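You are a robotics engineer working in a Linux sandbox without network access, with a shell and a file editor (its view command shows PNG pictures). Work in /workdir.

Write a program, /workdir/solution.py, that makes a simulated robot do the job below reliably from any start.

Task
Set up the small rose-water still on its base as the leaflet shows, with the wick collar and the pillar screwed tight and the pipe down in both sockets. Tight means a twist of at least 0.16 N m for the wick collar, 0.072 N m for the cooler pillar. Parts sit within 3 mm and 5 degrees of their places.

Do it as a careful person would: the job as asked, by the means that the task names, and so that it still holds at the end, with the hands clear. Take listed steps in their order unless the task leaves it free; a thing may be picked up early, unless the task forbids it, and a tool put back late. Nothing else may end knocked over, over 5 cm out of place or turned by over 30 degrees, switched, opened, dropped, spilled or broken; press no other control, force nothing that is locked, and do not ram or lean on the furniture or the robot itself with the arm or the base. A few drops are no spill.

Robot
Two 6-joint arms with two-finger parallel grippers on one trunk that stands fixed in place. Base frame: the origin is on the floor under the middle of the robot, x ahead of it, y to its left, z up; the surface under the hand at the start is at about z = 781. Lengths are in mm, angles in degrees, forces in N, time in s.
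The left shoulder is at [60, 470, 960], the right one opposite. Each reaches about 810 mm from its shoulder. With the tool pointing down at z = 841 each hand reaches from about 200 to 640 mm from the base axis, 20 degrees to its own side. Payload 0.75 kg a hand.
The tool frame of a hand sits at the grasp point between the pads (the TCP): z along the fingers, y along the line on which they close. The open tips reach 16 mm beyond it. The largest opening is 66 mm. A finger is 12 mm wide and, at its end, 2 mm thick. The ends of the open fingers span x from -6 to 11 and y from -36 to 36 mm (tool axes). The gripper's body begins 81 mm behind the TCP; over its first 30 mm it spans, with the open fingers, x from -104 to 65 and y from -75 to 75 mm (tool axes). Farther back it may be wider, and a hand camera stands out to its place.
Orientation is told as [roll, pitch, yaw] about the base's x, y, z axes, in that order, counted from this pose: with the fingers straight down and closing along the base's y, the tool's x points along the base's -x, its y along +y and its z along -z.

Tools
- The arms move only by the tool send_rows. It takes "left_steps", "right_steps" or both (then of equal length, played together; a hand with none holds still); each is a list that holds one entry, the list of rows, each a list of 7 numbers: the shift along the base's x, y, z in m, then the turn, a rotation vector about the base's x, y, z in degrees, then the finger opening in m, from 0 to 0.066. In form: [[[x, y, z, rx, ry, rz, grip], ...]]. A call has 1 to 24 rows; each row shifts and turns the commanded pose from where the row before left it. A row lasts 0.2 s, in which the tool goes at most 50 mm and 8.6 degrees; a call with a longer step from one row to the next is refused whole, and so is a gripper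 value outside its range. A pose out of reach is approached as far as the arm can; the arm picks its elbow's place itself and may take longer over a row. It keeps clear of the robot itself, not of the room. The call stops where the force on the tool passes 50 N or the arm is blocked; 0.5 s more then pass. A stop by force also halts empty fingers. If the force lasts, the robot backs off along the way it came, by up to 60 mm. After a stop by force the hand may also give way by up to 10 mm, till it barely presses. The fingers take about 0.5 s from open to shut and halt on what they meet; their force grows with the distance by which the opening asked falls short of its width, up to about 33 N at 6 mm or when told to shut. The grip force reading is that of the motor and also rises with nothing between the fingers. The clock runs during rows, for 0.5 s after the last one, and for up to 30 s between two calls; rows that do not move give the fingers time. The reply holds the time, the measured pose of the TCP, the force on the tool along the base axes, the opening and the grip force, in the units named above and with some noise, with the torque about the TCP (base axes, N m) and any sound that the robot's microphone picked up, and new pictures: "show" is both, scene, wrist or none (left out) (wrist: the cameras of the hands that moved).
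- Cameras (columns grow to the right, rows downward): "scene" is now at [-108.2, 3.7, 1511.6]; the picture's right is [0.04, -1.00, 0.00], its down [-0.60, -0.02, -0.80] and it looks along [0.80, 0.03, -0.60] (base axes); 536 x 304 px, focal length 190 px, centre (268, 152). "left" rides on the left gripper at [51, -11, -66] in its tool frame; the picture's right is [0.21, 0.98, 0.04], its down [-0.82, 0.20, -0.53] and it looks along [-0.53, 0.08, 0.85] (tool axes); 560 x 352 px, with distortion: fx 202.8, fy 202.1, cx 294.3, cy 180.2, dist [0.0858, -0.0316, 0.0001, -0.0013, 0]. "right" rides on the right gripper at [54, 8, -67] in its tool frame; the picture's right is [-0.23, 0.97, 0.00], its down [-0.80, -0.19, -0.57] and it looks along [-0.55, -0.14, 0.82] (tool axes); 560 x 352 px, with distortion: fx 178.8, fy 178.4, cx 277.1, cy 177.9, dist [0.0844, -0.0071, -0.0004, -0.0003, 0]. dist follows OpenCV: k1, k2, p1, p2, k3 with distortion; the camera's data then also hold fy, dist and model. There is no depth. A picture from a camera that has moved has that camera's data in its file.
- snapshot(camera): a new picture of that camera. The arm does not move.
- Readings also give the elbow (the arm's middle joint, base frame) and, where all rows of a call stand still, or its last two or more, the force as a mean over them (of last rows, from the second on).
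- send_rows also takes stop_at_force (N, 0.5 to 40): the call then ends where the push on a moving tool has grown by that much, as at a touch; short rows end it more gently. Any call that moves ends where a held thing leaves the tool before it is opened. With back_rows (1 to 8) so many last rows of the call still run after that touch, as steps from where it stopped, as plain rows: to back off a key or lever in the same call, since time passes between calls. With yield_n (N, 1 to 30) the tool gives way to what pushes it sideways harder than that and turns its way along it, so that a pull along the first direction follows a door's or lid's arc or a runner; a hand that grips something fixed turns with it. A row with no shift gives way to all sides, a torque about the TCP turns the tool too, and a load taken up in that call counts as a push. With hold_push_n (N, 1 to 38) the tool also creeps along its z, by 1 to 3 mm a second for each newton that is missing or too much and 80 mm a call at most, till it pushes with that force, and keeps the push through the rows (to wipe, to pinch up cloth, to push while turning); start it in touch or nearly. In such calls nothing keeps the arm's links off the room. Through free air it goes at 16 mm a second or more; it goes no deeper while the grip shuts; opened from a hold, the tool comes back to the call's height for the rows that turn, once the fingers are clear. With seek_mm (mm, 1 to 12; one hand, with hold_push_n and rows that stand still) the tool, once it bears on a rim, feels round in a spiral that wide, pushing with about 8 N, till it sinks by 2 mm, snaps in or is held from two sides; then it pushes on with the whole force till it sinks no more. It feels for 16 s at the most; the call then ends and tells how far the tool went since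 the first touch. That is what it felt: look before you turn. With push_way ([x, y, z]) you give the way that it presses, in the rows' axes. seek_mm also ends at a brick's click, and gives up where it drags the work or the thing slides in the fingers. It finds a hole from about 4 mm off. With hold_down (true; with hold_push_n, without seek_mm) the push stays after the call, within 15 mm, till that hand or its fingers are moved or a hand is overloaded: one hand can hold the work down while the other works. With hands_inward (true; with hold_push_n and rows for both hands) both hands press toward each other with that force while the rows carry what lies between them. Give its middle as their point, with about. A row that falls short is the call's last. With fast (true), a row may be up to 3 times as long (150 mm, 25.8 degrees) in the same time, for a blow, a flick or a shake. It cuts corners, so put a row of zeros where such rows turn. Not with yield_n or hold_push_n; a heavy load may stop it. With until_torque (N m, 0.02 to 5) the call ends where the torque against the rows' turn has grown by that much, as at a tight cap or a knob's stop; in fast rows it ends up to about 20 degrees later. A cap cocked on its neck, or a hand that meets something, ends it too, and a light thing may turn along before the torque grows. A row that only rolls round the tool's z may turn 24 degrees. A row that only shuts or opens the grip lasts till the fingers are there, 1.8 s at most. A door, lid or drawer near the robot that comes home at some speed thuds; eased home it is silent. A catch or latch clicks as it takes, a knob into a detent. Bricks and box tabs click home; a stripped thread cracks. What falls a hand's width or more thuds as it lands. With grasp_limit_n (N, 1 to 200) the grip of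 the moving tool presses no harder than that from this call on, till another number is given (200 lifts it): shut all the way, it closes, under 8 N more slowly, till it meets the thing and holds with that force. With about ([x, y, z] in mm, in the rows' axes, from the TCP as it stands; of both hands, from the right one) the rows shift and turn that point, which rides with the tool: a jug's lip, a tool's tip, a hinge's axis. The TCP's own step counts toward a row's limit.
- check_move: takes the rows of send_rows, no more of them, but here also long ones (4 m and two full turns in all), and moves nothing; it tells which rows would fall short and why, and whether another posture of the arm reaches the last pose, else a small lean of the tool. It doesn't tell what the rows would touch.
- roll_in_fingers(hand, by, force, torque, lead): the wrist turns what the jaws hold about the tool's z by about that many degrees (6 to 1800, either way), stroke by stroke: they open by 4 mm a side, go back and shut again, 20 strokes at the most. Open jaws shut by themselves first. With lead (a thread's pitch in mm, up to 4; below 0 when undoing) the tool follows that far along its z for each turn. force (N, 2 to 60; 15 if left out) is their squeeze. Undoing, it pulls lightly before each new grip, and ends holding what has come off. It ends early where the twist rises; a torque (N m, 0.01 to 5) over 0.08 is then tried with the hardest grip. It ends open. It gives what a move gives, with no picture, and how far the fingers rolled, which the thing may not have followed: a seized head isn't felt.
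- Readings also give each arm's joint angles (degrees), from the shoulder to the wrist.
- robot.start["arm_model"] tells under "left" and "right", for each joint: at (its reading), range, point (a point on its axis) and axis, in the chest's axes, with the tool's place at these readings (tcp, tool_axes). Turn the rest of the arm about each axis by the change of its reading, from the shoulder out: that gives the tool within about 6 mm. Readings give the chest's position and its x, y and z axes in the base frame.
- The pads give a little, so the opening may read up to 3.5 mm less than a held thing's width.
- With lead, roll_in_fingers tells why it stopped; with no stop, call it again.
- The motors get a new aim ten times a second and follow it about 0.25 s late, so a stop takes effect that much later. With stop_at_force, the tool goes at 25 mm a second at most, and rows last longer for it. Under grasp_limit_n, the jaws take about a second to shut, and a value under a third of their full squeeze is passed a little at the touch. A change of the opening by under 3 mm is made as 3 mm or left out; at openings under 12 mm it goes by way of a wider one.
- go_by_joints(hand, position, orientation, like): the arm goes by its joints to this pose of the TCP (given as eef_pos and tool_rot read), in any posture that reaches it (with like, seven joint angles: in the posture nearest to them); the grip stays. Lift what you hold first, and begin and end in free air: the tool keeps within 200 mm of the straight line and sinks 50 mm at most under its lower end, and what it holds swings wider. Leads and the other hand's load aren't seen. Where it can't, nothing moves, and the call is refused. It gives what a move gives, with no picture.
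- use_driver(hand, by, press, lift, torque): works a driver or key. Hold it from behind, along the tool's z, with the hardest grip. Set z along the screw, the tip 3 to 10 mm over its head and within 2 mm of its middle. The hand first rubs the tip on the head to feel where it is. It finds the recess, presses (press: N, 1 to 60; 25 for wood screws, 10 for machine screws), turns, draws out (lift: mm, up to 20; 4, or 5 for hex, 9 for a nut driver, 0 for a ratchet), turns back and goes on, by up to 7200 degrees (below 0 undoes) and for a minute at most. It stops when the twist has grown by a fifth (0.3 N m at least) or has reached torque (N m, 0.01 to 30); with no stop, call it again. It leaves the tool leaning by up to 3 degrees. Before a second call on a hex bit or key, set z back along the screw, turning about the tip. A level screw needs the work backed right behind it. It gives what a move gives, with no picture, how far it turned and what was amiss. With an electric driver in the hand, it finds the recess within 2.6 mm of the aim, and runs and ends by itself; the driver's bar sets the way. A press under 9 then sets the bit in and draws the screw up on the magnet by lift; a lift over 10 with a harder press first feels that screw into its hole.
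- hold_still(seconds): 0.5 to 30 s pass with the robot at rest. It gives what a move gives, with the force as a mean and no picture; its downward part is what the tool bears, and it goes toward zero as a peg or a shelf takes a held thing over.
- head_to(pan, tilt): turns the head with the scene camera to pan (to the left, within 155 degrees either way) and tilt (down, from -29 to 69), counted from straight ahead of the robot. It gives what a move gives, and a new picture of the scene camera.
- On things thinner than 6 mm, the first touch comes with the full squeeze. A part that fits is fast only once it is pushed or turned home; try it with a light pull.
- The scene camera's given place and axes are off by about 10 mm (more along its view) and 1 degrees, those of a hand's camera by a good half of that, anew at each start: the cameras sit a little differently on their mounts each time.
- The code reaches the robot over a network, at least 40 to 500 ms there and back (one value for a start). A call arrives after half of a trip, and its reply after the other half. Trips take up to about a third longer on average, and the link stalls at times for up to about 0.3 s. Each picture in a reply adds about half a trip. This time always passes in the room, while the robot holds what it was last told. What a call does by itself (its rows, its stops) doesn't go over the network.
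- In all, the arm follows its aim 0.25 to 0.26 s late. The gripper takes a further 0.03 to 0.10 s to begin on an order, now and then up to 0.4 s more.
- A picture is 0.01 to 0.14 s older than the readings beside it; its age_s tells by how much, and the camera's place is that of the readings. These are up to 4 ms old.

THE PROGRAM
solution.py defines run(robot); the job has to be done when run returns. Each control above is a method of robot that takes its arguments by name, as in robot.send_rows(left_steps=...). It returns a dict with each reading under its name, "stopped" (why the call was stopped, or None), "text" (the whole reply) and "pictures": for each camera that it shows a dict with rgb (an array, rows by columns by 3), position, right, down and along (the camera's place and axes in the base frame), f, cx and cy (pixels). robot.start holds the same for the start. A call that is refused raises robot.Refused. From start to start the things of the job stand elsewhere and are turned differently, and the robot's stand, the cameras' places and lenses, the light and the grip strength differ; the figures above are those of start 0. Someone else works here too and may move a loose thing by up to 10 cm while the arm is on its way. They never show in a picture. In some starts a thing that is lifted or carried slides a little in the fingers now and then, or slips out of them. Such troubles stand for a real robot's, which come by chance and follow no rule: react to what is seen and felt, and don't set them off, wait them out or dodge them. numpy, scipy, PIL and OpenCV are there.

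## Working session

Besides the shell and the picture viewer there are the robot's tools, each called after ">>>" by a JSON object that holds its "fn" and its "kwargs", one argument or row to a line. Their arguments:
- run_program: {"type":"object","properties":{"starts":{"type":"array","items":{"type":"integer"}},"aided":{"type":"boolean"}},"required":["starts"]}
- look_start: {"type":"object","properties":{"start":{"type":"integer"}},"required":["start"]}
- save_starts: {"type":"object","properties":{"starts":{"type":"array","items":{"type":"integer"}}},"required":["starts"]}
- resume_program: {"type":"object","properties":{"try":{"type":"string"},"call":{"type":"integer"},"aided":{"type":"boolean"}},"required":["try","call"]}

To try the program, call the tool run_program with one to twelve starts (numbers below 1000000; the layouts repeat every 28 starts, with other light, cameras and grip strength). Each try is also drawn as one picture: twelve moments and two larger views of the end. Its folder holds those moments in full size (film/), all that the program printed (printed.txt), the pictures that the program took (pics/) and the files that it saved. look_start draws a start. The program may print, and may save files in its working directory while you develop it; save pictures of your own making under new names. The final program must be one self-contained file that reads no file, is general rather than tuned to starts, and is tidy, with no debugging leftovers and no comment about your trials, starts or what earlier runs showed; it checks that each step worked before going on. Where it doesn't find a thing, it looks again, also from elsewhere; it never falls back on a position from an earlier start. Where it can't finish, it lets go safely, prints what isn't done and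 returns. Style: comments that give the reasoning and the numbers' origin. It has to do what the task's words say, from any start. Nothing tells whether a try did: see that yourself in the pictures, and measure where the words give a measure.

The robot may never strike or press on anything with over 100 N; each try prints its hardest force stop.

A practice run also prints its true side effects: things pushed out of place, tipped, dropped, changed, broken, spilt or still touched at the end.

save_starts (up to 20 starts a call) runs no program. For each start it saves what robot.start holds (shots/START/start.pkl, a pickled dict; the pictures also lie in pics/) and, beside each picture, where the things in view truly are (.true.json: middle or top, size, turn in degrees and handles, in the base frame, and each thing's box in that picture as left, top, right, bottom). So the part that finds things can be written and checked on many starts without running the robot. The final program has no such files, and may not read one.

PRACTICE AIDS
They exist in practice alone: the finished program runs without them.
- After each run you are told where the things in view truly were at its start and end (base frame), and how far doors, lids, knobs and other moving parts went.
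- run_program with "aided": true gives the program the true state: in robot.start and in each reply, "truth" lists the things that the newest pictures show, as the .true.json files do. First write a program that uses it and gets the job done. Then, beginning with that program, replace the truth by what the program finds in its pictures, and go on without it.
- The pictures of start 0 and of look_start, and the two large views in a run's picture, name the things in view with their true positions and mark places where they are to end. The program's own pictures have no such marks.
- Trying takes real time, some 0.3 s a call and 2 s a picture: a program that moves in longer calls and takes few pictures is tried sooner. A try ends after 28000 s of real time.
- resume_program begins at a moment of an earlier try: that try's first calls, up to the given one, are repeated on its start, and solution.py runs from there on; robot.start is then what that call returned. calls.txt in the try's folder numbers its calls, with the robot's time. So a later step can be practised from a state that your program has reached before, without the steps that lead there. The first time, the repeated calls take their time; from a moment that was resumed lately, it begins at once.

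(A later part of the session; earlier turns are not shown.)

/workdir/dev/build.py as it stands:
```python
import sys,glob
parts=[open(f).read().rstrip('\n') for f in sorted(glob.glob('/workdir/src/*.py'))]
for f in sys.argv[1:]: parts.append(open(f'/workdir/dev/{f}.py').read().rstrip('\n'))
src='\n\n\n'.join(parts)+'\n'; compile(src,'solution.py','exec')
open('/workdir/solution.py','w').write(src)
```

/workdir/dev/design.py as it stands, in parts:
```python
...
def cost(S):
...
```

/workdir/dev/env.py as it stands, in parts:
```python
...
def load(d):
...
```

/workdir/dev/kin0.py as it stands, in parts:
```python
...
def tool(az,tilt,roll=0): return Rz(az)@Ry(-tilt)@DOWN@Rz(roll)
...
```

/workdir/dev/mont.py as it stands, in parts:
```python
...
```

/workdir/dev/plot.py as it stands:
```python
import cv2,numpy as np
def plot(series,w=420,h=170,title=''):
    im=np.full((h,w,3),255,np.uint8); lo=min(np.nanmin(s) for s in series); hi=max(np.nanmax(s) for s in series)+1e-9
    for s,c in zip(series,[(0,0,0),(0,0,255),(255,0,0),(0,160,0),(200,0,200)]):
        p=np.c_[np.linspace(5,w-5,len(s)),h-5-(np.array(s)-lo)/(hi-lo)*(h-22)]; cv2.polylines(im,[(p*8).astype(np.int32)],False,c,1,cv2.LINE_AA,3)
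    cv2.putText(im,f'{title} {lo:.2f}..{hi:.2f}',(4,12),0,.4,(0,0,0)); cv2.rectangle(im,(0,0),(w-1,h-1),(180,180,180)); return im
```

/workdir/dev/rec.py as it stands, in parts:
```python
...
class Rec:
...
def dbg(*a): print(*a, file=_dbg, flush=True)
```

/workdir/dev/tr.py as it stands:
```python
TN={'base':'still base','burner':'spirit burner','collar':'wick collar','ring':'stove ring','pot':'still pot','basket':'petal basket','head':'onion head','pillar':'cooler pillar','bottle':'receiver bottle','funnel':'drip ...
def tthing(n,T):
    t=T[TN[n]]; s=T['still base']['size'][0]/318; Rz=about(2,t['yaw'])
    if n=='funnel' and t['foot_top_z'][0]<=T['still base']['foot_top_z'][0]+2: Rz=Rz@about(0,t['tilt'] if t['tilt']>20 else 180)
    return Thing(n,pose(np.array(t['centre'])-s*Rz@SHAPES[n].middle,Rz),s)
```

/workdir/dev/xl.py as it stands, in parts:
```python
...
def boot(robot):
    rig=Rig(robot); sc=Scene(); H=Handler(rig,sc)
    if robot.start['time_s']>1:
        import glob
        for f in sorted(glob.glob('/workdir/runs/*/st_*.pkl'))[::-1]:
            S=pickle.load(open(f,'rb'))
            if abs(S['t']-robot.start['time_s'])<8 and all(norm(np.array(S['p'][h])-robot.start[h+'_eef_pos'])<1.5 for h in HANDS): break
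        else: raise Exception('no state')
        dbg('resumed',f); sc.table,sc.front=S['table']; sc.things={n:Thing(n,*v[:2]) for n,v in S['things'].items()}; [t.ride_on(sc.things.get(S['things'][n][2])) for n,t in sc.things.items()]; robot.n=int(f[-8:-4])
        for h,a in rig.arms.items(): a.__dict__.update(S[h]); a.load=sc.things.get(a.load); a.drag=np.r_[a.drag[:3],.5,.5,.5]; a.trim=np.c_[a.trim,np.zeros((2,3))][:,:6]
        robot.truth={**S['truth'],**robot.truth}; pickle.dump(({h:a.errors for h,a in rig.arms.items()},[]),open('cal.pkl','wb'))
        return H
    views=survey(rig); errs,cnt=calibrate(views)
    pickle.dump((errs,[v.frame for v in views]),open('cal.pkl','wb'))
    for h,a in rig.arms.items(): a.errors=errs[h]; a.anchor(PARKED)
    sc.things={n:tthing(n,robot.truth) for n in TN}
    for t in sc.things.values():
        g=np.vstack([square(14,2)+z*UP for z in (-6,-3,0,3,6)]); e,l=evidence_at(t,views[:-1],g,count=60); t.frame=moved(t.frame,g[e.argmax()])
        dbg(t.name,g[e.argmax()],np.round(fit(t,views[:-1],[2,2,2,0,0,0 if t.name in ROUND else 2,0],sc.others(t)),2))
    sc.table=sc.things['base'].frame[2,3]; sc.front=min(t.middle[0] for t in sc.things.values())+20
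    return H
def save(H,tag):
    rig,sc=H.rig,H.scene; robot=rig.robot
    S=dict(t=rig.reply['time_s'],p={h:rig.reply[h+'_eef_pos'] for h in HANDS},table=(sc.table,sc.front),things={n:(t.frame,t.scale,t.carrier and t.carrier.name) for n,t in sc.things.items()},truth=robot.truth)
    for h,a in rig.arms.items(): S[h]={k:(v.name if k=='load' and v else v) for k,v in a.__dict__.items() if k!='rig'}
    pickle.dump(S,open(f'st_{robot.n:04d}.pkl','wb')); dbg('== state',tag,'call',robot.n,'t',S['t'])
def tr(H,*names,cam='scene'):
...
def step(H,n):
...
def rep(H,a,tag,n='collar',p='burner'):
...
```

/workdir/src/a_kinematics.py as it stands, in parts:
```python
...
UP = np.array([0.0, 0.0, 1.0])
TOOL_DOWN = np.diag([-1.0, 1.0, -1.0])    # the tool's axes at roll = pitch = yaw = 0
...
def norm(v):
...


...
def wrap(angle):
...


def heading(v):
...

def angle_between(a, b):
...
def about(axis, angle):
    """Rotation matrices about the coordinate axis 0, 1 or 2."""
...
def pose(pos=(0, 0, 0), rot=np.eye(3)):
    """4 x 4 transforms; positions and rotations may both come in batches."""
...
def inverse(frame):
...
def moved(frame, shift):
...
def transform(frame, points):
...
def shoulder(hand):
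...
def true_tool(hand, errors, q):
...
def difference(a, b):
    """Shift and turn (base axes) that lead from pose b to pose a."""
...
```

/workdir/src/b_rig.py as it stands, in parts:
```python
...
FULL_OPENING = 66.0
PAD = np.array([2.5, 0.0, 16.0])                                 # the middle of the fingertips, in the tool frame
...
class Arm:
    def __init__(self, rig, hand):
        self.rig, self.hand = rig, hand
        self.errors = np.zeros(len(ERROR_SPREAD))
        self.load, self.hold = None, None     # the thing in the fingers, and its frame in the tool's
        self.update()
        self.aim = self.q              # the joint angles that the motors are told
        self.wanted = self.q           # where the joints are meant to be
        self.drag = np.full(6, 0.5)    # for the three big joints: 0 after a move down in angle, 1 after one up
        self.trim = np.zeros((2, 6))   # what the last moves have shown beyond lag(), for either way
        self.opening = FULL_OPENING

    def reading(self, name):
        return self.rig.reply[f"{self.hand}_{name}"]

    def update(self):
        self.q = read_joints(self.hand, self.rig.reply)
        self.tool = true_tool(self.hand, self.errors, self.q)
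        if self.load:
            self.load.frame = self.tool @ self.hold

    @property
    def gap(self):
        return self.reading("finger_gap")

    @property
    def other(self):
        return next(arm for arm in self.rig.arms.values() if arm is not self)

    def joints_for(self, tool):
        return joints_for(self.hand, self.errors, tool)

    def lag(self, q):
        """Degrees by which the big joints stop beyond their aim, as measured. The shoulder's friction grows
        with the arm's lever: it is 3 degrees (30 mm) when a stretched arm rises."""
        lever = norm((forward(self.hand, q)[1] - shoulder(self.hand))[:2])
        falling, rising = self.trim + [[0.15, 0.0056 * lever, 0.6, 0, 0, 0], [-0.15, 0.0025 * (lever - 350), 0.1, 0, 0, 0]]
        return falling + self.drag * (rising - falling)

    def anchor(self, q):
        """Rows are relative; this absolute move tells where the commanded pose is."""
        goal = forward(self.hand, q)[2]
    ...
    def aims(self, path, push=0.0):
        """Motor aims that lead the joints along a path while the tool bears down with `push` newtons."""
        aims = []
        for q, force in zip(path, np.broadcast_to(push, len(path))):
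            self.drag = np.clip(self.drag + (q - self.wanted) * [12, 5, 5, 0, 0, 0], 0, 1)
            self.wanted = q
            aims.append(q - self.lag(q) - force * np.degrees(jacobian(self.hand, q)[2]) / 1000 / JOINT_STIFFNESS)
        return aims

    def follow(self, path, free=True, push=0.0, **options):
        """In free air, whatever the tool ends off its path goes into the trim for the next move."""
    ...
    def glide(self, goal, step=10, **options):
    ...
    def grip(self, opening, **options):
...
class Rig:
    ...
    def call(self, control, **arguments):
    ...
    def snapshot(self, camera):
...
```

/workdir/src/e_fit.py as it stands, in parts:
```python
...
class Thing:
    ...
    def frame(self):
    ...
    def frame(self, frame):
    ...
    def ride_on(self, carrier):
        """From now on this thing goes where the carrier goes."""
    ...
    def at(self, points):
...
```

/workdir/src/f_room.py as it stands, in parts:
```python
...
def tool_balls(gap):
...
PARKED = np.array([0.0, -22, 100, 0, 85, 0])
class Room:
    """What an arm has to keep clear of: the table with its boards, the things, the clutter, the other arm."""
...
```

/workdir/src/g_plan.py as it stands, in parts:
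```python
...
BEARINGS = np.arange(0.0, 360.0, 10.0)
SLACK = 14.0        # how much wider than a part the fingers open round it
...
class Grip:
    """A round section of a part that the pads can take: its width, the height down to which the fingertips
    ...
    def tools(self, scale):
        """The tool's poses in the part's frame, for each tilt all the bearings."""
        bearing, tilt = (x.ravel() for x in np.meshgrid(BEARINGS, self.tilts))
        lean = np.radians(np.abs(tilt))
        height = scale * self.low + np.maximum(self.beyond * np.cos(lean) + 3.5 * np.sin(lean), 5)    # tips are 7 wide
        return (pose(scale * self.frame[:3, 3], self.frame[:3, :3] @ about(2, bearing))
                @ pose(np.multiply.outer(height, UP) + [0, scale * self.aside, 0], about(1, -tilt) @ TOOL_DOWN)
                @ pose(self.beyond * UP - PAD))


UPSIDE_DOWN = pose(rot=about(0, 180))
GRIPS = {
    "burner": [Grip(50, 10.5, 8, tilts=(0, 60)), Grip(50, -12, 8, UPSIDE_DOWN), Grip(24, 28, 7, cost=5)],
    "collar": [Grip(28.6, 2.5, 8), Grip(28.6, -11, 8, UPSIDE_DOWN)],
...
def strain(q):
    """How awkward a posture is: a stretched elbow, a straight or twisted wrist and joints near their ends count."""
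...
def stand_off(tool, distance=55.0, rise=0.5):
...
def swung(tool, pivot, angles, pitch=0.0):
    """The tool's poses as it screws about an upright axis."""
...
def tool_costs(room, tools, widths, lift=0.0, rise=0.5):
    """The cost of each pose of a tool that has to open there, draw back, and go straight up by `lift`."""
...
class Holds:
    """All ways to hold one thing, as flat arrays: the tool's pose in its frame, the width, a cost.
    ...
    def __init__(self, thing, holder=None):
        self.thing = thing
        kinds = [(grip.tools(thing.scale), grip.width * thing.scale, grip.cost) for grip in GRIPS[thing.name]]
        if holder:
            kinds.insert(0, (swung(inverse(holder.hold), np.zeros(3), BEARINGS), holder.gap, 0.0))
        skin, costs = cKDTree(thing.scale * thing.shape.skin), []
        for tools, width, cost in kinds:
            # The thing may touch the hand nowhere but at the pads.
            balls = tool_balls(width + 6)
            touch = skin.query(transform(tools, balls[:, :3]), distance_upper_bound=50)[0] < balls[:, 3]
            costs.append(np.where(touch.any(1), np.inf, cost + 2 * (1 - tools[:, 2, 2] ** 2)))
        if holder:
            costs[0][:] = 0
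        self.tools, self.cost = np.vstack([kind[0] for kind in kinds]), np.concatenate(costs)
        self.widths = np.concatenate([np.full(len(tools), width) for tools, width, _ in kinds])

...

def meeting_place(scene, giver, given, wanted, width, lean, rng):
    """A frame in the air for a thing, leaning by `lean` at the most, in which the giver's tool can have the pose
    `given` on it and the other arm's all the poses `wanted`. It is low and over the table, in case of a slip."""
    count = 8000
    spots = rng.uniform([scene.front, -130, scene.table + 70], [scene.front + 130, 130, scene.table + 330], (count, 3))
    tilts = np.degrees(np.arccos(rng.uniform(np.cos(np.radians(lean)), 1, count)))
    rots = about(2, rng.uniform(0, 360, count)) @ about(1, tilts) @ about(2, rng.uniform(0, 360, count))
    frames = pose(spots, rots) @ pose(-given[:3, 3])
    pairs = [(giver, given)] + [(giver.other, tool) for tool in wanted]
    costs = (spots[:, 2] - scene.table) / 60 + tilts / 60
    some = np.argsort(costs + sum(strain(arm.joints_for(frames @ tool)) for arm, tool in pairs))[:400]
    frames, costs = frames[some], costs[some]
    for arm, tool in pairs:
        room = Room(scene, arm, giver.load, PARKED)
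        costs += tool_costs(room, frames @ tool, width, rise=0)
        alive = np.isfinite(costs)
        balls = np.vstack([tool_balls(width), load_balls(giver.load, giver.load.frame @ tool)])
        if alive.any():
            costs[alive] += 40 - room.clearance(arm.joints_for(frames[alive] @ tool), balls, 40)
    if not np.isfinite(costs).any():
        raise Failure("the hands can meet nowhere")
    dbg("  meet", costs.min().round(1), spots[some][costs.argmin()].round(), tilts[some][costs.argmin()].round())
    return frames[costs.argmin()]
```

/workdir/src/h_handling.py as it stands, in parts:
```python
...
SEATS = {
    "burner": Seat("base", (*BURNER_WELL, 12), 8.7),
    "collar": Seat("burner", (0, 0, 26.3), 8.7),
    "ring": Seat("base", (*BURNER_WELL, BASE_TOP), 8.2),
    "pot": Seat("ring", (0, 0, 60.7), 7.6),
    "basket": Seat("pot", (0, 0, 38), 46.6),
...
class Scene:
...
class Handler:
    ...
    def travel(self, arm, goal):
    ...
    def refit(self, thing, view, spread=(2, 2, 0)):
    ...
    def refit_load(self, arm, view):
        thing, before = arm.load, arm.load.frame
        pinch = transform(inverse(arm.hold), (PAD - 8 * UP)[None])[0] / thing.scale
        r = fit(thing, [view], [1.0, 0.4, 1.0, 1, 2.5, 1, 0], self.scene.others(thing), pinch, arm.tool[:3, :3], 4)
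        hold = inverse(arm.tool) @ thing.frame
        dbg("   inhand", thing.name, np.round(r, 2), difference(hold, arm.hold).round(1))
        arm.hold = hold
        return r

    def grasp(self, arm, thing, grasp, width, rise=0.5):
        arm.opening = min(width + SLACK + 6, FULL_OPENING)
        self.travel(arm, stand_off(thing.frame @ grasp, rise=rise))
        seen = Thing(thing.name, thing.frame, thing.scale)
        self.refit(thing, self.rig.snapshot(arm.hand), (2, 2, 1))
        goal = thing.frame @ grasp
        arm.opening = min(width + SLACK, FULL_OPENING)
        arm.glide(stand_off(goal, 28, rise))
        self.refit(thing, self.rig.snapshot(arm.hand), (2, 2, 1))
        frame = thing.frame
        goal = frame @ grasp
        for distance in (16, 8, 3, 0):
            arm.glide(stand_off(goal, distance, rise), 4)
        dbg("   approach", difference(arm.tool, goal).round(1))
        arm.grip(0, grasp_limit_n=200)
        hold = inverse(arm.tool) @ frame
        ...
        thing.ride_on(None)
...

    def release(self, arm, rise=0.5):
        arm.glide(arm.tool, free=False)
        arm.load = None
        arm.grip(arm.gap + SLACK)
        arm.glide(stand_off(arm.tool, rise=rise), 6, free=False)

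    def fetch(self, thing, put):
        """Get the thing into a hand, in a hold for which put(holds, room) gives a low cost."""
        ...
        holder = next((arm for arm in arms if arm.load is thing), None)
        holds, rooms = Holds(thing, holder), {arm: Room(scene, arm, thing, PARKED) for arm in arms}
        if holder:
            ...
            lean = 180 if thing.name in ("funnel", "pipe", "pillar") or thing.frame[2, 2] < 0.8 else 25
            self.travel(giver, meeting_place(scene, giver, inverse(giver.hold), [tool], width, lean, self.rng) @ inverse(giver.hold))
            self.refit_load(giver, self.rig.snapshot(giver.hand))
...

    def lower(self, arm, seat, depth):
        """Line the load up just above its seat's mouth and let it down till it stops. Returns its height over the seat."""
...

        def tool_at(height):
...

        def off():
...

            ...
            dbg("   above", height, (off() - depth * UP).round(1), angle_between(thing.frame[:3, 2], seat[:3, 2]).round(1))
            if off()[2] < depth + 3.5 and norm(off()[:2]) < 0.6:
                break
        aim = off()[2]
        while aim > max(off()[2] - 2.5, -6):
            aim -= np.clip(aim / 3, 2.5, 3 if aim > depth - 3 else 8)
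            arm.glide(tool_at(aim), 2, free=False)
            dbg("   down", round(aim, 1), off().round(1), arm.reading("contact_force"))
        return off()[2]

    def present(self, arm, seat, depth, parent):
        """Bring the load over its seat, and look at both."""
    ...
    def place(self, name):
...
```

View /workdir/dev/m1.png

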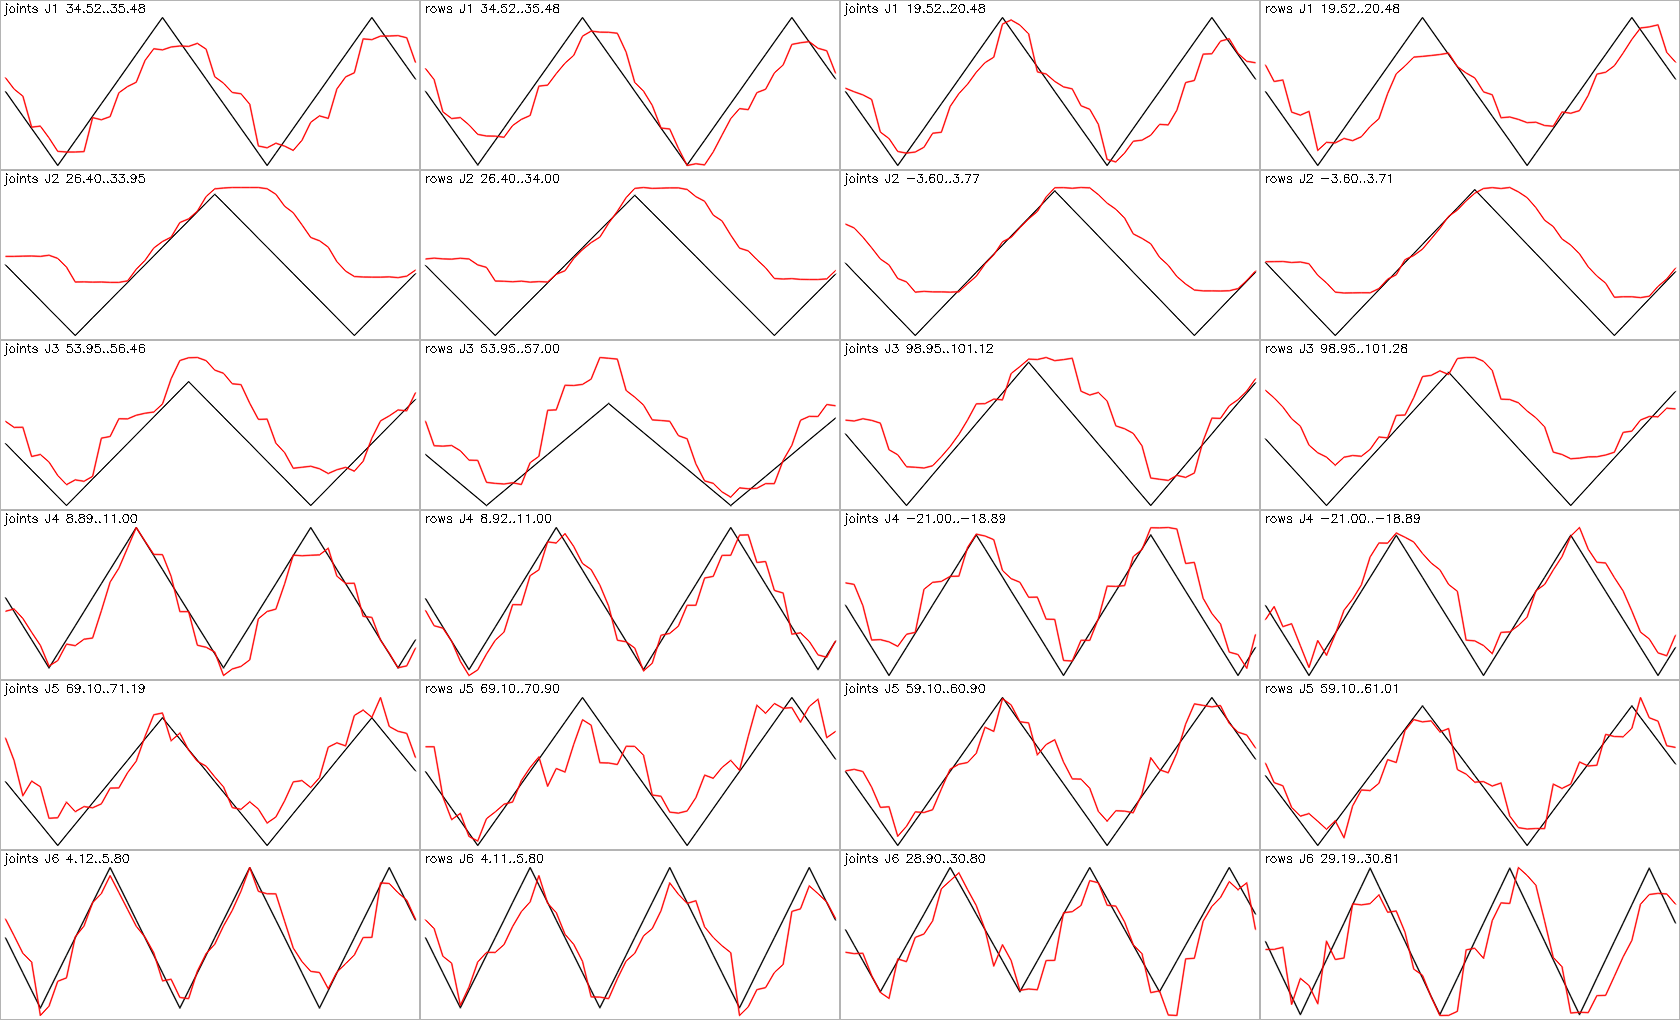

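```bash
cd /workdir
python3 - <<'E'
s=open('src/b_rig.py').read()
s=s.replace("[[0.15, 0.0056 * lever, 0.6, 0, 0, 0], [-0.15, 0.0025 * (lever - 350), 0.1, 0, 0, 0]]","[[0.09, 0.0056 * lever, 0.55, 0, 0, 0], [-0.09, 0.0025 * (lever - 350), 0.15, 0, 0, 0]]")
s=s.replace('''        aims = []
        for q, force''','''        # A tiny move is not worth turning the shoulder's friction round.
        rate = [12, 5 * (np.abs(np.array(path)[:, 1] - self.wanted[1]).max() > 0.25 or self.drag[1] < 1), 5, 0, 0, 0]
        aims = []
        for q, force''').replace("* [12, 5, 5, 0, 0, 0]","* rate")
open('src/b_rig.py','w').write(s)
s=open('src/h_handling.py').read()
s=s.replace("norm(off()[:2]) < 0.6","norm(off()[:2]) < 0.75")
s=s.replace('''        aim = off()[2]
        while aim > max(off()[2] - 2.5, -6):
            aim -= np.clip(aim / 3, 2.5, 3 if aim > depth - 3 else 8)
            arm.glide(tool_at(aim), 2, free=False)
''','''        aim, unloaded = off()[2], arm.reading("contact_force")[2]
        while off()[2] > 0.6 and off()[2] - aim < (2.5 if arm.reading("contact_force")[2] > max(unloaded, 2) + 4 else 6):
            aim -= np.clip(aim / 3, 2, 3 if aim > depth - 3 else 8)
            arm.glide(tool_at(aim), 2, free=False)
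''')
open('src/h_handling.py','w').write(s)
E
cat > dev/x11.py <<'E'
def run(robot):
    robot=Rec(robot); H=boot(robot); sc=H.scene; b,c=sc.things['burner'],sc.things['collar']; a=[a for a in H.rig.arms.values() if a.load is c][0]; h=a.other
    grasp=inverse(a.hold); cur=heading((inverse(b.frame)@c.frame)[:3,0]); a.load=None; c.ride_on(b); height=33*b.scale
    def tools(F,angles,heights): return F@pose(np.multiply.outer(heights+0*angles,UP),about(2,angles))@grasp
    A=cur+np.arange(-150,151,5.); cost=tool_costs(Room(sc,a,c),tools(b.frame,A,height-5),29,rise=0); ok=cost<max(cost[30]+1,10); lo=hi=30
    while lo>0 and ok[lo-1]: lo-=1
    while hi<60 and ok[hi+1]: hi+=1
    dbg(cost.round()); lo,hi=A[lo],A[hi]; dbg(lo,cur,hi)
    for k in range(18):
        F=b.frame; A=np.linspace(cur,lo,int((cur-lo)/6)+2)[1:]
        done=a.follow(a.joints_for(tools(F,A,height+(A-cur)/180)),free=False,push=2,show='wrist',until_torque=0.12); rep(H,a,'turn')
        now=lo+wrap(heading((inverse(b.frame)@a.tool@inverse(grasp))[:3,0])-lo); height+=(now-cur)/180; dbg('   turned',round(now-cur),'height',round(height/b.scale,1),'holder moved',difference(b.frame,F).round(1))
        if not done:
            dbg(H.rig.reply['text'][-400:]); H.rig.snapshot(h.hand); H.rig.call('hold_still',seconds=1); rep(H,a,'still'); break
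        a.opening=42; A=np.linspace(now,hi,int((hi-now)/8)+2); a.follow(a.joints_for(tools(F,np.r_[now,now,A],height)),free=False); cur=hi
        for _ in range(4):
            g=tools(b.frame,np.array(hi),height); a.glide(g); d=difference(a.tool,g)
            if norm(d[:3])<1.3: break
        dbg('   back',_,d.round(1)); a.grip(0,grasp_limit_n=14)
    save(H,'stopped')
E
python3 dev/build.py rec xl x11
```

```text
(no output)
```

>>> {"fn": "resume_program", "kwargs": {
  "try": "019_start10",
  "call": 85,
  "aided": true
}}

```text
start 10: the program ran to its end; ended at 241 s after 112 calls; force stops 0; side effects: rs burner is still touched; rs wick is still touched; picture: runs/021_start10/film.png
truly, at the start (base frame, mm): still base middle [518.0, 142.0, 795.0], turned -111.0 degrees; spirit burner middle [444.0, 423.0, 820.0], turned -7.0 degrees; stove ring middle [501.0, 560.0, 837.0], turned -152.0 degrees; still pot middle [375.0, 558.0, 844.0], turned -5.0 degrees; petal basket middle [355.0, 439.0, 832.0], turned -104.0 degrees; onion head middle [547.0, 434.0, 842.0], turned 93.0 degrees; receiver bottle middle [441.0, -306.0, 838.0], turned -97.0 degrees; drip funnel middle [342.0, -123.0, 798.0], turned 141.0 degrees; cooler drum middle [521.0, -143.0, 832.0], turned -85.0 degrees; swan neck pipe middle [633.0, -192.0, 824.0], turned -85.0 degrees; wick collar middle [407.0, -206.0, 813.0], turned 19.0 degrees; cooler pillar middle [566.0, -271.0, 864.0], turned -168.0 degrees; still cooler board middle [521.0, -201.0, 803.0], turned -85.0 degrees
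truly, at the end (base frame, mm): still base middle [518.0, 142.0, 795.0], turned -111.0 degrees; spirit burner middle [431.0, 98.0, 863.0], turned -45.0 degrees; stove ring middle [501.0, 560.0, 837.0], turned -152.0 degrees; still pot middle [375.0, 558.0, 844.0], turned -5.0 degrees; petal basket middle [355.0, 439.0, 832.0], turned -104.0 degrees; onion head middle [547.0, 434.0, 842.0], turned 93.0 degrees; receiver bottle middle [441.0, -306.0, 838.0], turned -97.0 degrees; drip funnel middle [342.0, -123.0, 798.0], turned 141.0 degrees; cooler drum middle [521.0, -143.0, 832.0], turned -85.0 degrees; swan neck pipe middle [633.0, -192.0, 824.0], turned -85.0 degrees; wick collar middle [433.0, 99.0, 892.0], turned 125.0 degrees; cooler pillar middle [566.0, -271.0, 864.0], turned -168.0 degrees; still cooler board middle [521.0, -201.0, 803.0], turned -85.0 degrees; still pot board middle [449.0, 518.0, 790.0], turned -85.0 degrees
```

```bash
cd /workdir; cut -c1-330 runs/021_start10/dbg.txt
```

```text
resumed /workdir/runs/019_start10/st_0085.pkl
[inf inf inf inf inf inf inf inf inf inf inf inf inf inf inf inf inf inf inf inf inf inf inf inf inf inf inf inf inf inf inf inf inf inf inf inf inf inf inf inf inf inf inf inf inf inf inf inf inf
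 inf inf inf inf inf inf inf inf inf inf inf inf]
-170.5252057503901 -170.5252057503901 -170.5252057503901
turn yaw 123.0 -47.0 rel 170.0 d [ 0. -1. 28.] tilt 2 2 F [12.0, 12.2, -1.6] T [-0.07, 0.21, 0.13] off [ 2.3 -1.  -0.7 -0.2 -0.1 -0. ] 28.0 {}
   turned 0 height 33.0 holder moved [-0.2 -0.4  0.1  0.  -0.  -0. ]
   back 3 [-2.3  1.   1.2 -0.  -0.3  0.3]
turn yaw 123.0 -46.0 rel 169.0 d [ 0. -1. 29.] tilt 2 2 F [2.0, 6.7, 8.6] T [-0.08, 0.19, 0.21] off [ 1.2 -0.8 -0.8 -0.2 -0.  -0.1] 28.5 {}
   turned 0 height 33.0 holder moved [-1.1 -0.5 -1.5  0.1  0.1 -0.2]
   back 0 [-1.1 -0.3 -0.4 -0.3  0.2 -0.1]
turn yaw 124.0 -46.0 rel 170.0 d [ 0.  0. 29.] tilt 2 2 F [-10.0, -7.0, 5.3] T [0.06, 0.12, 0.02] off [ 2.2 -1.9 -1.5 -0.   0.3 -0.3] 28.5 {}
   turned 0 height 33.0 holder moved [-0.  0.  0. -0. -0. -0.]
   back 3 [-0.9  0.7 -0.2 -0.1  0.1 -0.3]
turn yaw 124.0 -45.0 rel 169.0 d [ 0. -1. 29.] tilt 2 2 F [0.8, 6.2, 6.7] T [-0.04, 0.27, 0.33] off [ 2.2  0.  -0.1  0.3 -0.  -0.3] 28.5 {}
   turned 0 height 33.0 holder moved [-0.1  0.  -0.1  0.1 -0.1 -0.1]
   back 0 [-1.   0.5 -0.3 -0.3  0.  -0.4]
turn yaw 124.0 -45.0 rel 169.0 d [ 0. -1. 29.] tilt 1 1 F [11.1, 11.9, 0.2] T [-0.15, 0.28, 0.23] off [ 0.6 -1.9  0.3 -0.2 -0.1 -0.3] 28.5 {}
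   turned 0 height 33.0 holder moved [-1.8 -1.6 -0.3  0.  -0.3 -0.6]
   back 3 [-0.4  1.   4.   0.4 -0.2 -0.4]
turn yaw 124.0 -46.0 rel 170.0 d [ 0.  0. 29.] tilt 1 1 F [11.8, 11.4, 1.0] T [-0.06, 0.37, 0.22] off [ 1.1 -0.7  1.   0.  -0.2 -0.5] 28.5 {}
   turned 0 height 33.0 holder moved [-1.4 -1.6 -0.6  0.  -0.3 -0.5]
   back 3 [-1.5  1.8  1.9  0.3 -0.3 -0.1]
turn yaw 124.0 -46.0 rel 170.0 d [ 0.  0. 29.] tilt 1 1 F [7.0, 15.0, 0.7] T [0.01, 0.34, 0.23] off [ 0.1 -2.6  0.4 -0.4  0.4 -0.2] 28.5 {}
   turned 0 height 33.0 holder moved [-2.8 -3.3  0.5 -0.3 -0.1 -0.5]
   back 3 [-0.8  1.7 -0.4  0.1 -0.1  0.1]
turn yaw 124.0 -45.0 rel 169.0 d [ 1.  0. 29.] tilt 1 1 F [0.2, 9.9, 10.9] T [0.02, 0.26, 0.21] off [ 2.  -1.1 -4.  -0.1  0.5 -0.3] 28.5 {}
   turned 0 height 33.0 holder moved [-0.8  0.1 -1.7  0.2  0.  -0.2]
   back 3 [-2.1 -0.1 -2.8 -0.3  0.4 -0.3]
turn yaw 125.0 -45.0 rel 170.0 d [ 1.  0. 29.] tilt 1 1 F [7.1, 13.6, 1.3] T [0.03, 0.27, 0.12] off [ 1.6 -2.1 -3.2 -0.7  0.1 -0.2] 28.5 {}
   turned 0 height 33.0 holder moved [-0.9 -0.9 -0.1 -0.  -0.1 -0.2]
   back 2 [-0.4  0.7 -0.2 -0.2  0.1 -0.6]
turn yaw 125.0 -45.0 rel 170.0 d [ 1.  0. 29.] tilt 1 1 F [9.2, 10.7, 1.0] T [-0.1, 0.3, 0.13] off [ 0.6 -1.  -1.  -0.4 -0.4 -0.5] 28.5 {}
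   turned 0 height 33.0 holder moved [-2.2 -1.5 -0.9  0.1 -0.4 -0.8]
   back 3 [-1.4  0.5  2.1  0.2 -0.8 -0. ]
turn yaw 124.0 -46.0 rel 170.0 d [ 0.  0. 29.] tilt 1 1 F [8.2, 8.9, 5.9] T [0.02, 0.32, 0.19] off [ 0.8 -2.3 -0.7 -0.  -0.4 -0.6] 28.5 {}
   turned 0 height 33.0 holder moved [-1.8 -1.1 -0.8  0.1 -0.3 -0.7]
   back 1 [-0.8  0.9  0.4 -0.1 -0.6 -0.3]
turn yaw 124.0 -45.0 rel 169.0 d [ 1.  0. 28.] tilt 2 2 F [-19.6, -10.9, 2.6] T [0.22, -0.07, -0.23] off [ 2.7 -0.2  0.1  0.2 -0.8 -0.5] 28.8 {}
   turned 0 height 33.0 holder moved [-0.4 -0.5  0.1 -0.  -0.  -0.1]
   back 0 [-0.3  1.1  0.4  0.1 -0.2 -0.6]
turn yaw 125.0 -45.0 rel 170.0 d [ 1.  1. 28.] tilt 2 2 F [-8.6, 0.7, 5.0] T [0.16, 0.07, -0.1] off [ 2.9 -0.2  0.1  0.2 -0.3 -0.6] 28.5 {}
   turned 0 height 33.0 holder moved [-0.2 -0.1 -0.1  0.  -0.  -0.1]
   back 1 [-1.1  0.1 -0.5 -0.1 -0.4 -0.5]
turn yaw 124.0 -45.0 rel 169.0 d [ 1.  1. 29.] tilt 2 2 F [7.8, 10.7, 5.6] T [-0.05, 0.38, 0.21] off [ 0.7 -1.4 -1.5 -0.1 -0.4 -0.7] 28.5 {}
   turned 0 height 33.0 holder moved [-2.  -0.6 -1.1  0.3 -0.5 -0.8]
   back 3 [-1.6  0.3 -0.5 -0.1 -0.3 -0.4]
turn yaw 124.0 -45.0 rel 169.0 d [ 1.  1. 29.] tilt 3 3 F [6.9, 9.8, 5.7] T [-0.03, 0.37, 0.23] off [ 1.  -0.8 -1.1 -0.3 -0.4 -0.6] 28.8 {}
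   turned 0 height 33.0 holder moved [-2.4 -1.  -1.1  0.3 -0.3 -0.8]
   back 3 [-0.9  2.   0.9 -0.1 -0.6 -0.2]
turn yaw 124.0 -45.0 rel 169.0 d [ 1.  1. 29.] tilt 3 3 F [4.8, 11.5, 5.0] T [0.07, 0.32, 0.09] off [ 1.1 -0.9 -0.4 -0.2 -0.2 -0.5] 28.8 {}
   turned 0 height 33.0 holder moved [-2.2 -1.7 -0.5  0.1 -0.2 -0.6]
   back 3 [-2.1  1.5  0.2 -0.3 -0.4 -0.1]
turn yaw 125.0 -45.0 rel 170.0 d [ 1.  1. 29.] tilt 3 3 F [2.8, 13.6, 6.1] T [0.03, 0.17, 0.06] off [ 1.6 -0.3 -0.5 -0.1 -0.4  0. ] 28.5 {}
   turned 0 height 33.0 holder moved [-1.6 -1.1 -0.1  0.1 -0.  -0.3]
   back 3 [-2.1  1.3 -0.1 -0.3 -0.5 -0.2]
turn yaw 124.0 -45.0 rel 169.0 d [ 1.  1. 29.] tilt 3 3 F [4.9, 13.6, 6.1] T [0.03, 0.33, 0.23] off [ 1.6 -0.3 -0.9 -0.4 -0.5 -0.5] 28.8 {}
   turned 0 height 33.0 holder moved [-1.5 -0.9 -0.7  0.2 -0.2 -0.4]
   back 3 [-1.4  1.1 -0.1 -0.5 -0.9 -0.4]
== state stopped call 197 t 241.4
```

```bash
cd /workdir/dev; cat >> env.py <<'E'
def state(d,n=None):
    d=sorted(glob.glob(f'/workdir/runs/{d.replace("s","*_start")}'))[-1]; f=sorted(glob.glob(d+'/st_*.pkl'))[-1] if n is None else f'{d}/st_{n:04d}.pkl'; S=pickle.load(open(f,'rb')); L=load(d)
    class Rb: start={}
    for _,_,r in L:
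        if r.get('time_s',0)<=S['t']: Rb.start={**Rb.start,**r}
    rig=Rig(Rb); sc=Scene(); sc.table,sc.front=S['table']; sc.things={n:Thing(n,*v[:2]) for n,v in S['things'].items()}; [t.ride_on(sc.things.get(S['things'][n][2])) for n,t in sc.things.items()]
    for h,a in rig.arms.items(): a.__dict__.update(S[h]); a.load=sc.things.get(a.load)
    return rig,sc,L
E
python3 - <<'E'
from env import *
rig,sc,L=state('019s10'); a=rig.arms['right']; h=a.other; c=sc.things['collar']; b=sc.things['burner']
tree=cKDTree(b.at(b.shape.skin))
for dz in (0,-6):
  for ang in range(-100,41,20):
    t=moved(swung(a.tool,c.frame[:3,3],float(ang)),dz*UP); B=tool_balls(43); P=transform(t,B[:,:3]); O=tool_balls(h.gap); Q=transform(h.tool,O[:,:3])
    g=norm(P[:,None]-Q)-B[:,3,None]-O[:,3]; i,j=np.unravel_index(g.argmin(),g.shape); d=tree.query(P)[0]-B[:,3]
    print(dz,ang,g.min().round(1),B[i].round(),O[j].round(),'burner',d.min().round(1),B[d.argmin()].round(),strain(a.joints_for(t)).round(1))
E
```

```text
0 -100 -17.4 [ -90.    0. -119.   37.] [ -90.    0. -119.   37.] burner 12.0 [ 5. 22. 15.  1.] inf
0 -80 -12.1 [ -90.    0. -119.   37.] [ -90.    0. -119.   37.] burner 11.8 [ 5. 22. 15.  1.] 3.6
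0 -60 -8.3 [ -90.    0. -119.   37.] [ -90.    0. -119.   37.] burner 11.6 [ 5. 22. 15.  1.] 0.4
0 -40 -6.1 [ -90.    0. -119.   37.] [ -90.    0. -119.   37.] burner 11.1 [ 5. 22. 15.  1.] 2.4
0 -20 -5.6 [ -90.    0. -119.   37.] [ -90.    0. -119.   37.] burner 10.8 [ 5. 22. 15.  1.] 2.1
0 0 -7.0 [ -90.    0. -119.   37.] [ -90.    0. -119.   37.] burner 10.8 [ 5. 22. 15.  1.] 0.7
0 20 -10.0 [ -90.    0. -119.   37.] [ -90.    0. -119.   37.] burner 11.1 [ 5. 22. 15.  1.] 5.1
0 40 -14.5 [ -90.    0. -119.   37.] [ -90.    0. -119.   37.] burner 11.7 [ 5. 22. 15.  1.] inf
-6 -100 -19.8 [ -90.    0. -119.   37.] [ -90.    0. -119.   37.] burner 6.1 [ 5. 22. 15.  1.] inf
-6 -80 -14.3 [ -90.    0. -119.   37.] [ -90.    0. -119.   37.] burner 5.8 [ 5. 22. 15.  1.] 3.5
-6 -60 -10.3 [ -90.    0. -119.   37.] [ -90.    0. -119.   37.] burner 5.8 [ 5. 22. 15.  1.] 0.5
-6 -40 -8.0 [ -90.    0. -119.   37.] [ -90.    0. -119.   37.] burner 5.8 [ 5. 22. 15.  1.] 2.7
-6 -20 -7.6 [ -90.    0. -119.   37.] [ -90.    0. -119.   37.] burner 5.9 [ 5. 22. 15.  1.] 2.4
-6 0 -8.9 [ -90.    0. -119.   37.] [ -90.    0. -119.   37.] burner 6.0 [ 5. 22. 15.  1.] 0.7
-6 20 -12.1 [ -90.    0. -119.   37.] [ -90.    0. -119.   37.] burner 6.1 [ 5. 22. 15.  1.] 4.8
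-6 40 -16.8 [ -90.    0. -119.   37.] [ -90.    0. -119.   37.] burner 6.1 [ 5. 22. 15.  1.] inf
```

```bash
cd /workdir
python3 - <<'E'
s=open('src/b_rig.py').read()
s=s.replace("        self.load, self.hold = None, None     # the thing in the fingers, and its frame in the tool's\n","        self.load = None               # the thing in the fingers\n")
s=s.replace('''        if self.load:
            self.load.frame = self.tool @ self.hold
''','''
    @property
    def frame(self):
        return self.tool

    @property
    def hold(self):
        """The tool's pose in the frame of its load."""
        return inverse(self.load.frame) @ self.tool

    def goes_with(self, other):
        return self is other
''')
open('src/b_rig.py','w').write(s)
s=open('src/g_plan.py').read()
s=s.replace("swung(inverse(holder.hold),","swung(holder.hold,")
s=s.replace("                @ pose(self.beyond * UP - PAD))","                @ pose(self.beyond * UP - np.where(tilt[:, None] == 0, PAD * UP, PAD)))")
s=s.replace("Grip(50, 10.5, 8, tilts=(0, 60)), Grip(50, -12, 8, UPSIDE_DOWN), Grip(24, 28, 7, cost=5)","Grip(50, 10.5, 9, tilts=(0, 90)), Grip(50, -15, 9, UPSIDE_DOWN, tilts=(0, 90)), Grip(24, 27.5, 8, cost=5)")
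s=s.replace("def meeting_place(scene, giver, given,","def meeting_place(scene, giver, given,")
s+='''

def best_stroke(costs):
    """For each row of holds the run of bearings that gives the longest clockwise stroke for its strain.
    Returns, by the hold that a stroke starts at, its price and its length."""
    rows, spans = costs.reshape(-1, len(BEARINGS)), np.arange(2, 25)
    worst = np.maximum.accumulate([np.roll(rows, k, 1).ravel() for k in range(spans[-1] + 1)])
    prices = worst[spans] + 150 / spans[:, None]
    return prices.min(0), BEARINGS[spans[prices.argmin(0)]]
'''
open('src/g_plan.py','w').write(s)
s=open('src/h_handling.py').read()
s=s.replace("inverse(arm.hold)","arm.hold").replace("inverse(giver.hold)","giver.hold")
s=s.replace('''        hold = inverse(arm.tool) @ thing.frame
        dbg("   inhand", thing.name, np.round(r, 2), difference(hold, arm.hold).round(1))
        arm.hold = hold
''','''        dbg("   inhand", thing.name, np.round(r, 2), difference(thing.local, before).round(1))
''').replace("thing, before = arm.load, arm.load.frame","thing, before = arm.load, arm.load.local")
a=s.index("    def grasp("); b=s.index("    def release(")
s=s[:a]+'''    def reach(self, arm, thing, hold, width, rise=0.5):
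        """Put the open fingers round a thing."""
        arm.opening = min(width + SLACK + 6, FULL_OPENING)
        self.travel(arm, stand_off(thing.frame @ hold, rise=rise))
        self.refit(thing, self.rig.snapshot(arm.hand), (2, 2, 1))
        arm.opening = min(width + SLACK, FULL_OPENING)
        arm.glide(stand_off(thing.frame @ hold, 28, rise))
        self.refit(thing, self.rig.snapshot(arm.hand), (2, 2, 1))
        for distance in (16, 8, 3, 0):
            arm.glide(stand_off(thing.frame @ hold, distance, rise), 4)
        dbg("   approach", difference(arm.tool, thing.frame @ hold).round(1))

    def grasp(self, arm, thing, hold, width, rise=0.5):
        self.reach(arm, thing, hold, width, rise)
        arm.grip(0, grasp_limit_n=200)
        thing.ride_on(arm)
        thing.local[1, 3] -= (thing.local @ hold)[1, 3]
        arm.load = thing
        dbg("   grip", arm.gap, round(width, 1), arm.reading("grip_force"), difference(arm.hold, hold).round(1))

'''+s[b:]
s=s.replace('''        arm.load = None
        arm.grip(arm.gap + SLACK)''','''        if arm.load and arm.load.carrier is arm:
            arm.load.ride_on(None)
        arm.load = None
        arm.grip(arm.gap + SLACK)''')
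s=s.replace("Room(scene, arm, thing, PARKED) for arm in arms}","Room(scene, arm, thing, PARKED if arm.other.load in (None, thing) else None) for arm in arms}")
s+='''
    def twist(self, arm, seat, angle, step=6, **options):
        """Turn the hand clockwise about a seat's axis, following the thread down. Returns how far it got."""
        start = inverse(seat) @ true_tool(arm.hand, arm.errors, arm.wanted)
        angles = np.linspace(0, -angle, int(abs(angle) / step) + 2)[1:]
        path = arm.joints_for(seat @ swung(start, np.zeros(3), angles, 2.0))
        if arm.follow(path, free=False, **options):
            return angle
        return -angles[np.abs(path - arm.q).max(1).argmin()]
'''
open('src/h_handling.py','w').write(s)
s=open('dev/xl.py').read()
s=s.replace("t.carrier and t.carrier.name","t.carrier and (t.carrier.name if isinstance(t.carrier,Thing) else t.carrier.hand)").replace("; [t.ride_on(sc.things.get(S['things'][n][2])) for n,t in sc.things.items()]","")
s=s.replace("        robot.truth={**S","        [t.ride_on({**sc.things,**rig.arms}.get(S['things'][n][2])) for n,t in sc.things.items()]\n        robot.truth={**S")
open('dev/xl.py','w').write(s)
s=open('dev/env.py').read()
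s=s.replace("; [t.ride_on(sc.things.get(S['things'][n][2])) for n,t in sc.things.items()]","").replace("    return rig,sc,L","    [t.ride_on({**sc.things,**rig.arms}.get(S['things'][n][2])) for n,t in sc.things.items()]\n    return rig,sc,L")
open('dev/env.py','w').write(s)
E
cat >> dev/xl.py <<'E'
def screw(H,t,arms,rise,force,torque,n=40):
    sc=H.scene; p=SEATS[t.name].parent; C=Holds(t); plans=[]
    for a in arms:
        room=Room(sc,a,t,None if a.other.load else PARKED)
        price,span=best_stroke(np.maximum(*[tool_costs(room,F@C.tools,C.widths,rise=rise) for F in (t.frame,t.frame@pose(-6*UP))])+C.cost*(1 if rise else 20)); i=price.argmin(); plans.append((price[i],i,span[i],a))
    price,i,span,a=min(plans,key=lambda x:x[0]); hold=C.tools[i]; dbg('screw',a.hand,price.round(1),span,angle_between(hold[:3,2],-UP).round(),hold[2,3])
    H.reach(a,t,hold,C.widths[i],rise); tot=0
    for k in range(n):
        a.grip(0,grasp_limit_n=force); F=t.frame
        got=H.twist(a,F,span,8,show='wrist',until_torque=torque); tot+=got; rep(H,a,f'turn {tot:.0f}',t.name,p)
        t.frame=t.frame@pose(-got/180*UP)
        if got<span or H.rig.reply['stopped']: dbg(H.rig.reply['text'][:300]); break
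        a.opening=C.widths[i]+SLACK; a.follow(a.joints_for(t.frame@swung(hold,np.zeros(3),np.r_[-got,-got,np.linspace(-got,0,int(got/8)+2)])),free=False)
        if rise: H.refit(sc.things[p],H.rig.snapshot(a.hand))
        for _ in range(4):
            g=t.frame@hold; a.glide(g); d=difference(a.tool,g)
            if norm(d[:3]*[1,1,.5])<1.3: break
        dbg('   back',_,d.round(1))
    return a
def collar_on(H):
    sc=H.scene; b,c=sc.things['burner'],sc.things['collar']
    a=min(H.rig.arms.values(),key=lambda a:norm(c.middle-shoulder(a.hand))); h=a.other
    def only(arm,width,tilt):
        return lambda holds,room: np.where((room.arm is arm)&(holds.widths>width),(angle_between(holds.tools[:,:3,2],-UP)-tilt)**2/40,np.inf)
    H.fetch(b,only(h,40,105))
    axial=pose((b.scale*33+18)*UP,about(2,heading(h.hold[:3,2]))@TOOL_DOWN)
    F=meeting_place(sc,h,h.hold,swung(axial,np.zeros(3),np.array([90.,180,-90])),30,30,H.rng)
    H.travel(h,F@h.hold); H.refit_load(h,H.rig.snapshot(h.hand)); H.fetch(c,only(a,20,0))
    seats=b.frame@pose(b.scale*33*UP,about(2,BEARINGS)); price,span=best_stroke(tool_costs(Room(sc,a),seats@a.hold,a.gap,rise=0)); i=price.argmin(); dbg('first',price[i],span[i])
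    seat=H.present(a,seats[i],2,b); tr(H,'collar','burner',cam=None); H.lower(a,seat,2); tr(H,'collar','burner',cam=a.hand)
    got=H.twist(a,seat,span[i],show='both',until_torque=.15); rep(H,a,f'turn {got}'); c.ride_on(b); H.release(a,0)
E
cat > dev/x9.py <<'E'
def run(robot):
    robot=Rec(robot); H=boot(robot); sc=H.scene; save(H,'boot'); step(H,'burner'); collar_on(H); save(H,'collar on')
    screw(H,sc.things['collar'],[a for a in H.rig.arms.values() if not a.load],0,14,.12,9); save(H,'seated')
E
python3 dev/build.py rec xl x9
```

```text
(no output)
```

>>> {"fn": "run_program", "kwargs": {
  "starts": [7,10],
  "aided": true
}}

```text
start 7: the program ran to its end; ended at 323 s after 148 calls; force stops 0; side effects: rs burner is still touched; rs wick is still touched; picture: runs/022_start7/film.png
truly, at the start (base frame, mm): still base middle [515.0, -14.0, 795.0], turned -83.0 degrees; spirit burner middle [385.0, 233.0, 818.0], turned -12.0 degrees; stove ring middle [434.0, 374.0, 835.0], turned 147.0 degrees; still pot middle [553.0, 399.0, 843.0], turned 126.0 degrees; petal basket middle [464.0, 267.0, 830.0], turned -61.0 degrees; onion head middle [598.0, 248.0, 841.0], turned -161.0 degrees; receiver bottle middle [392.0, -406.0, 838.0], turned 159.0 degrees; drip funnel middle [378.0, -283.0, 804.0], turned 130.0 degrees; cooler drum middle [485.0, -289.0, 832.0], turned -93.0 degrees; swan neck pipe middle [592.0, -349.0, 824.0], turned -91.0 degrees; wick collar middle [357.0, -338.0, 813.0], turned 42.0 degrees; cooler pillar middle [518.0, -422.0, 864.0], turned -9.0 degrees; still cooler board middle [480.0, -348.0, 802.0], turned -91.0 degrees
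truly, at the end (base frame, mm): still base middle [514.0, -14.0, 795.0], turned -83.0 degrees; spirit burner middle [393.0, 27.0, 890.0], turned -8.0 degrees; stove ring middle [434.0, 374.0, 835.0], turned 147.0 degrees; still pot middle [553.0, 399.0, 843.0], turned 126.0 degrees; petal basket middle [464.0, 267.0, 830.0], turned -61.0 degrees; onion head middle [598.0, 248.0, 841.0], turned -161.0 degrees; receiver bottle middle [392.0, -406.0, 838.0], turned 159.0 degrees; drip funnel middle [378.0, -283.0, 804.0], turned 130.0 degrees; cooler drum middle [485.0, -289.0, 832.0], turned -93.0 degrees; swan neck pipe middle [592.0, -349.0, 824.0], turned -91.0 degrees; wick collar middle [386.0, 17.0, 908.0], turned -34.0 degrees; cooler pillar middle [518.0, -422.0, 864.0], turned -9.0 degrees; still pot board middle [494.0, 334.0, 789.0], turned -88.0 degrees; still cooler board middle [480.0, -348.0, 802.0], turned -91.0 degrees
truly, parts that move: kitchen scale tare button slides from 0 (shut) to 2 (open) mm: -0 at the start, -0 to -0 on the way, -0 at the end

start 10: the program crashed; ended at 91 s after 55 calls; force stops 0; side effects: rs burner is still touched; picture: runs/022_start10/film.png
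truly, at the start (base frame, mm): still base middle [518.0, 142.0, 795.0], turned -111.0 degrees; spirit burner middle [444.0, 423.0, 820.0], turned -7.0 degrees; stove ring middle [501.0, 560.0, 837.0], turned -152.0 degrees; still pot middle [375.0, 558.0, 844.0], turned -5.0 degrees; petal basket middle [355.0, 439.0, 832.0], turned -104.0 degrees; onion head middle [547.0, 434.0, 842.0], turned 93.0 degrees; receiver bottle middle [441.0, -306.0, 838.0], turned -97.0 degrees; drip funnel middle [342.0, -123.0, 798.0], turned 141.0 degrees; cooler drum middle [521.0, -143.0, 832.0], turned -85.0 degrees; swan neck pipe middle [633.0, -192.0, 824.0], turned -85.0 degrees; wick collar middle [407.0, -206.0, 813.0], turned 19.0 degrees; cooler pillar middle [566.0, -271.0, 864.0], turned -168.0 degrees; still cooler board middle [521.0, -201.0, 803.0], turned -85.0 degrees
truly, at the end (base frame, mm): still base middle [518.0, 142.0, 795.0], turned -111.0 degrees; spirit burner middle [543.0, 210.0, 846.0], turned -65.0 degrees; stove ring middle [501.0, 560.0, 837.0], turned -152.0 degrees; still pot middle [375.0, 558.0, 844.0], turned -5.0 degrees; petal basket middle [355.0, 439.0, 832.0], turned -104.0 degrees; onion head middle [547.0, 434.0, 842.0], turned 93.0 degrees; receiver bottle middle [441.0, -306.0, 838.0], turned -97.0 degrees; drip funnel middle [342.0, -123.0, 798.0], turned 141.0 degrees; cooler drum middle [521.0, -143.0, 832.0], turned -85.0 degrees; swan neck pipe middle [633.0, -192.0, 824.0], turned -85.0 degrees; wick collar middle [407.0, -206.0, 813.0], turned 19.0 degrees; cooler pillar middle [566.0, -271.0, 864.0], turned -168.0 degrees; still pot board middle [449.0, 518.0, 790.0], turned -85.0 degrees; kitchen scale tare button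 middle [746.0, 487.0, 797.0], slid to -0.0 (shut 0.0, open 2.0); sugar loaf middle [917.0, 236.0, 892.0], turned 42.0 degrees; kitchen scale middle [844.0, 459.0, 787.0], turned -138.0 degrees
truly, parts that move: kitchen scale tare button slides from 0 (shut) to 2 (open) mm: -0 at the start, -0 to -0 on the way, -0 at the end
Traceback (most recent call last):
  File "solution.py", line 1375, in run
    robot=Rec(robot); H=boot(robot); sc=H.scene; save(H,'boot'); step(H,'burner'); collar_on(H); save(H,'collar on')
                                                                                   ~~~~~~~~~^^^
  File "solution.py", line 1365, in collar_on
    H.fetch(b,only(h,40,105))
    ~~~~~~~^^^^^^^^^^^^^^^^^^
  File "solution.py", line 1218, in fetch
    self.travel(giver, meeting_place(scene, giver, giver.hold, [tool], width, lean, self.rng) @ giver.hold)
                       ~~~~~~~~~~~~~^^^^^^^^^^^^^^^^^^^^^^^^^^^^^^^^^^^^^^^^^^^^^^^^^^^^^^^^^
  File "solution.py", line 1092, in meeting_place
    raise Failure("the hands can meet nowhere")
<run_path>.Failure: the hands can meet nowhere
```

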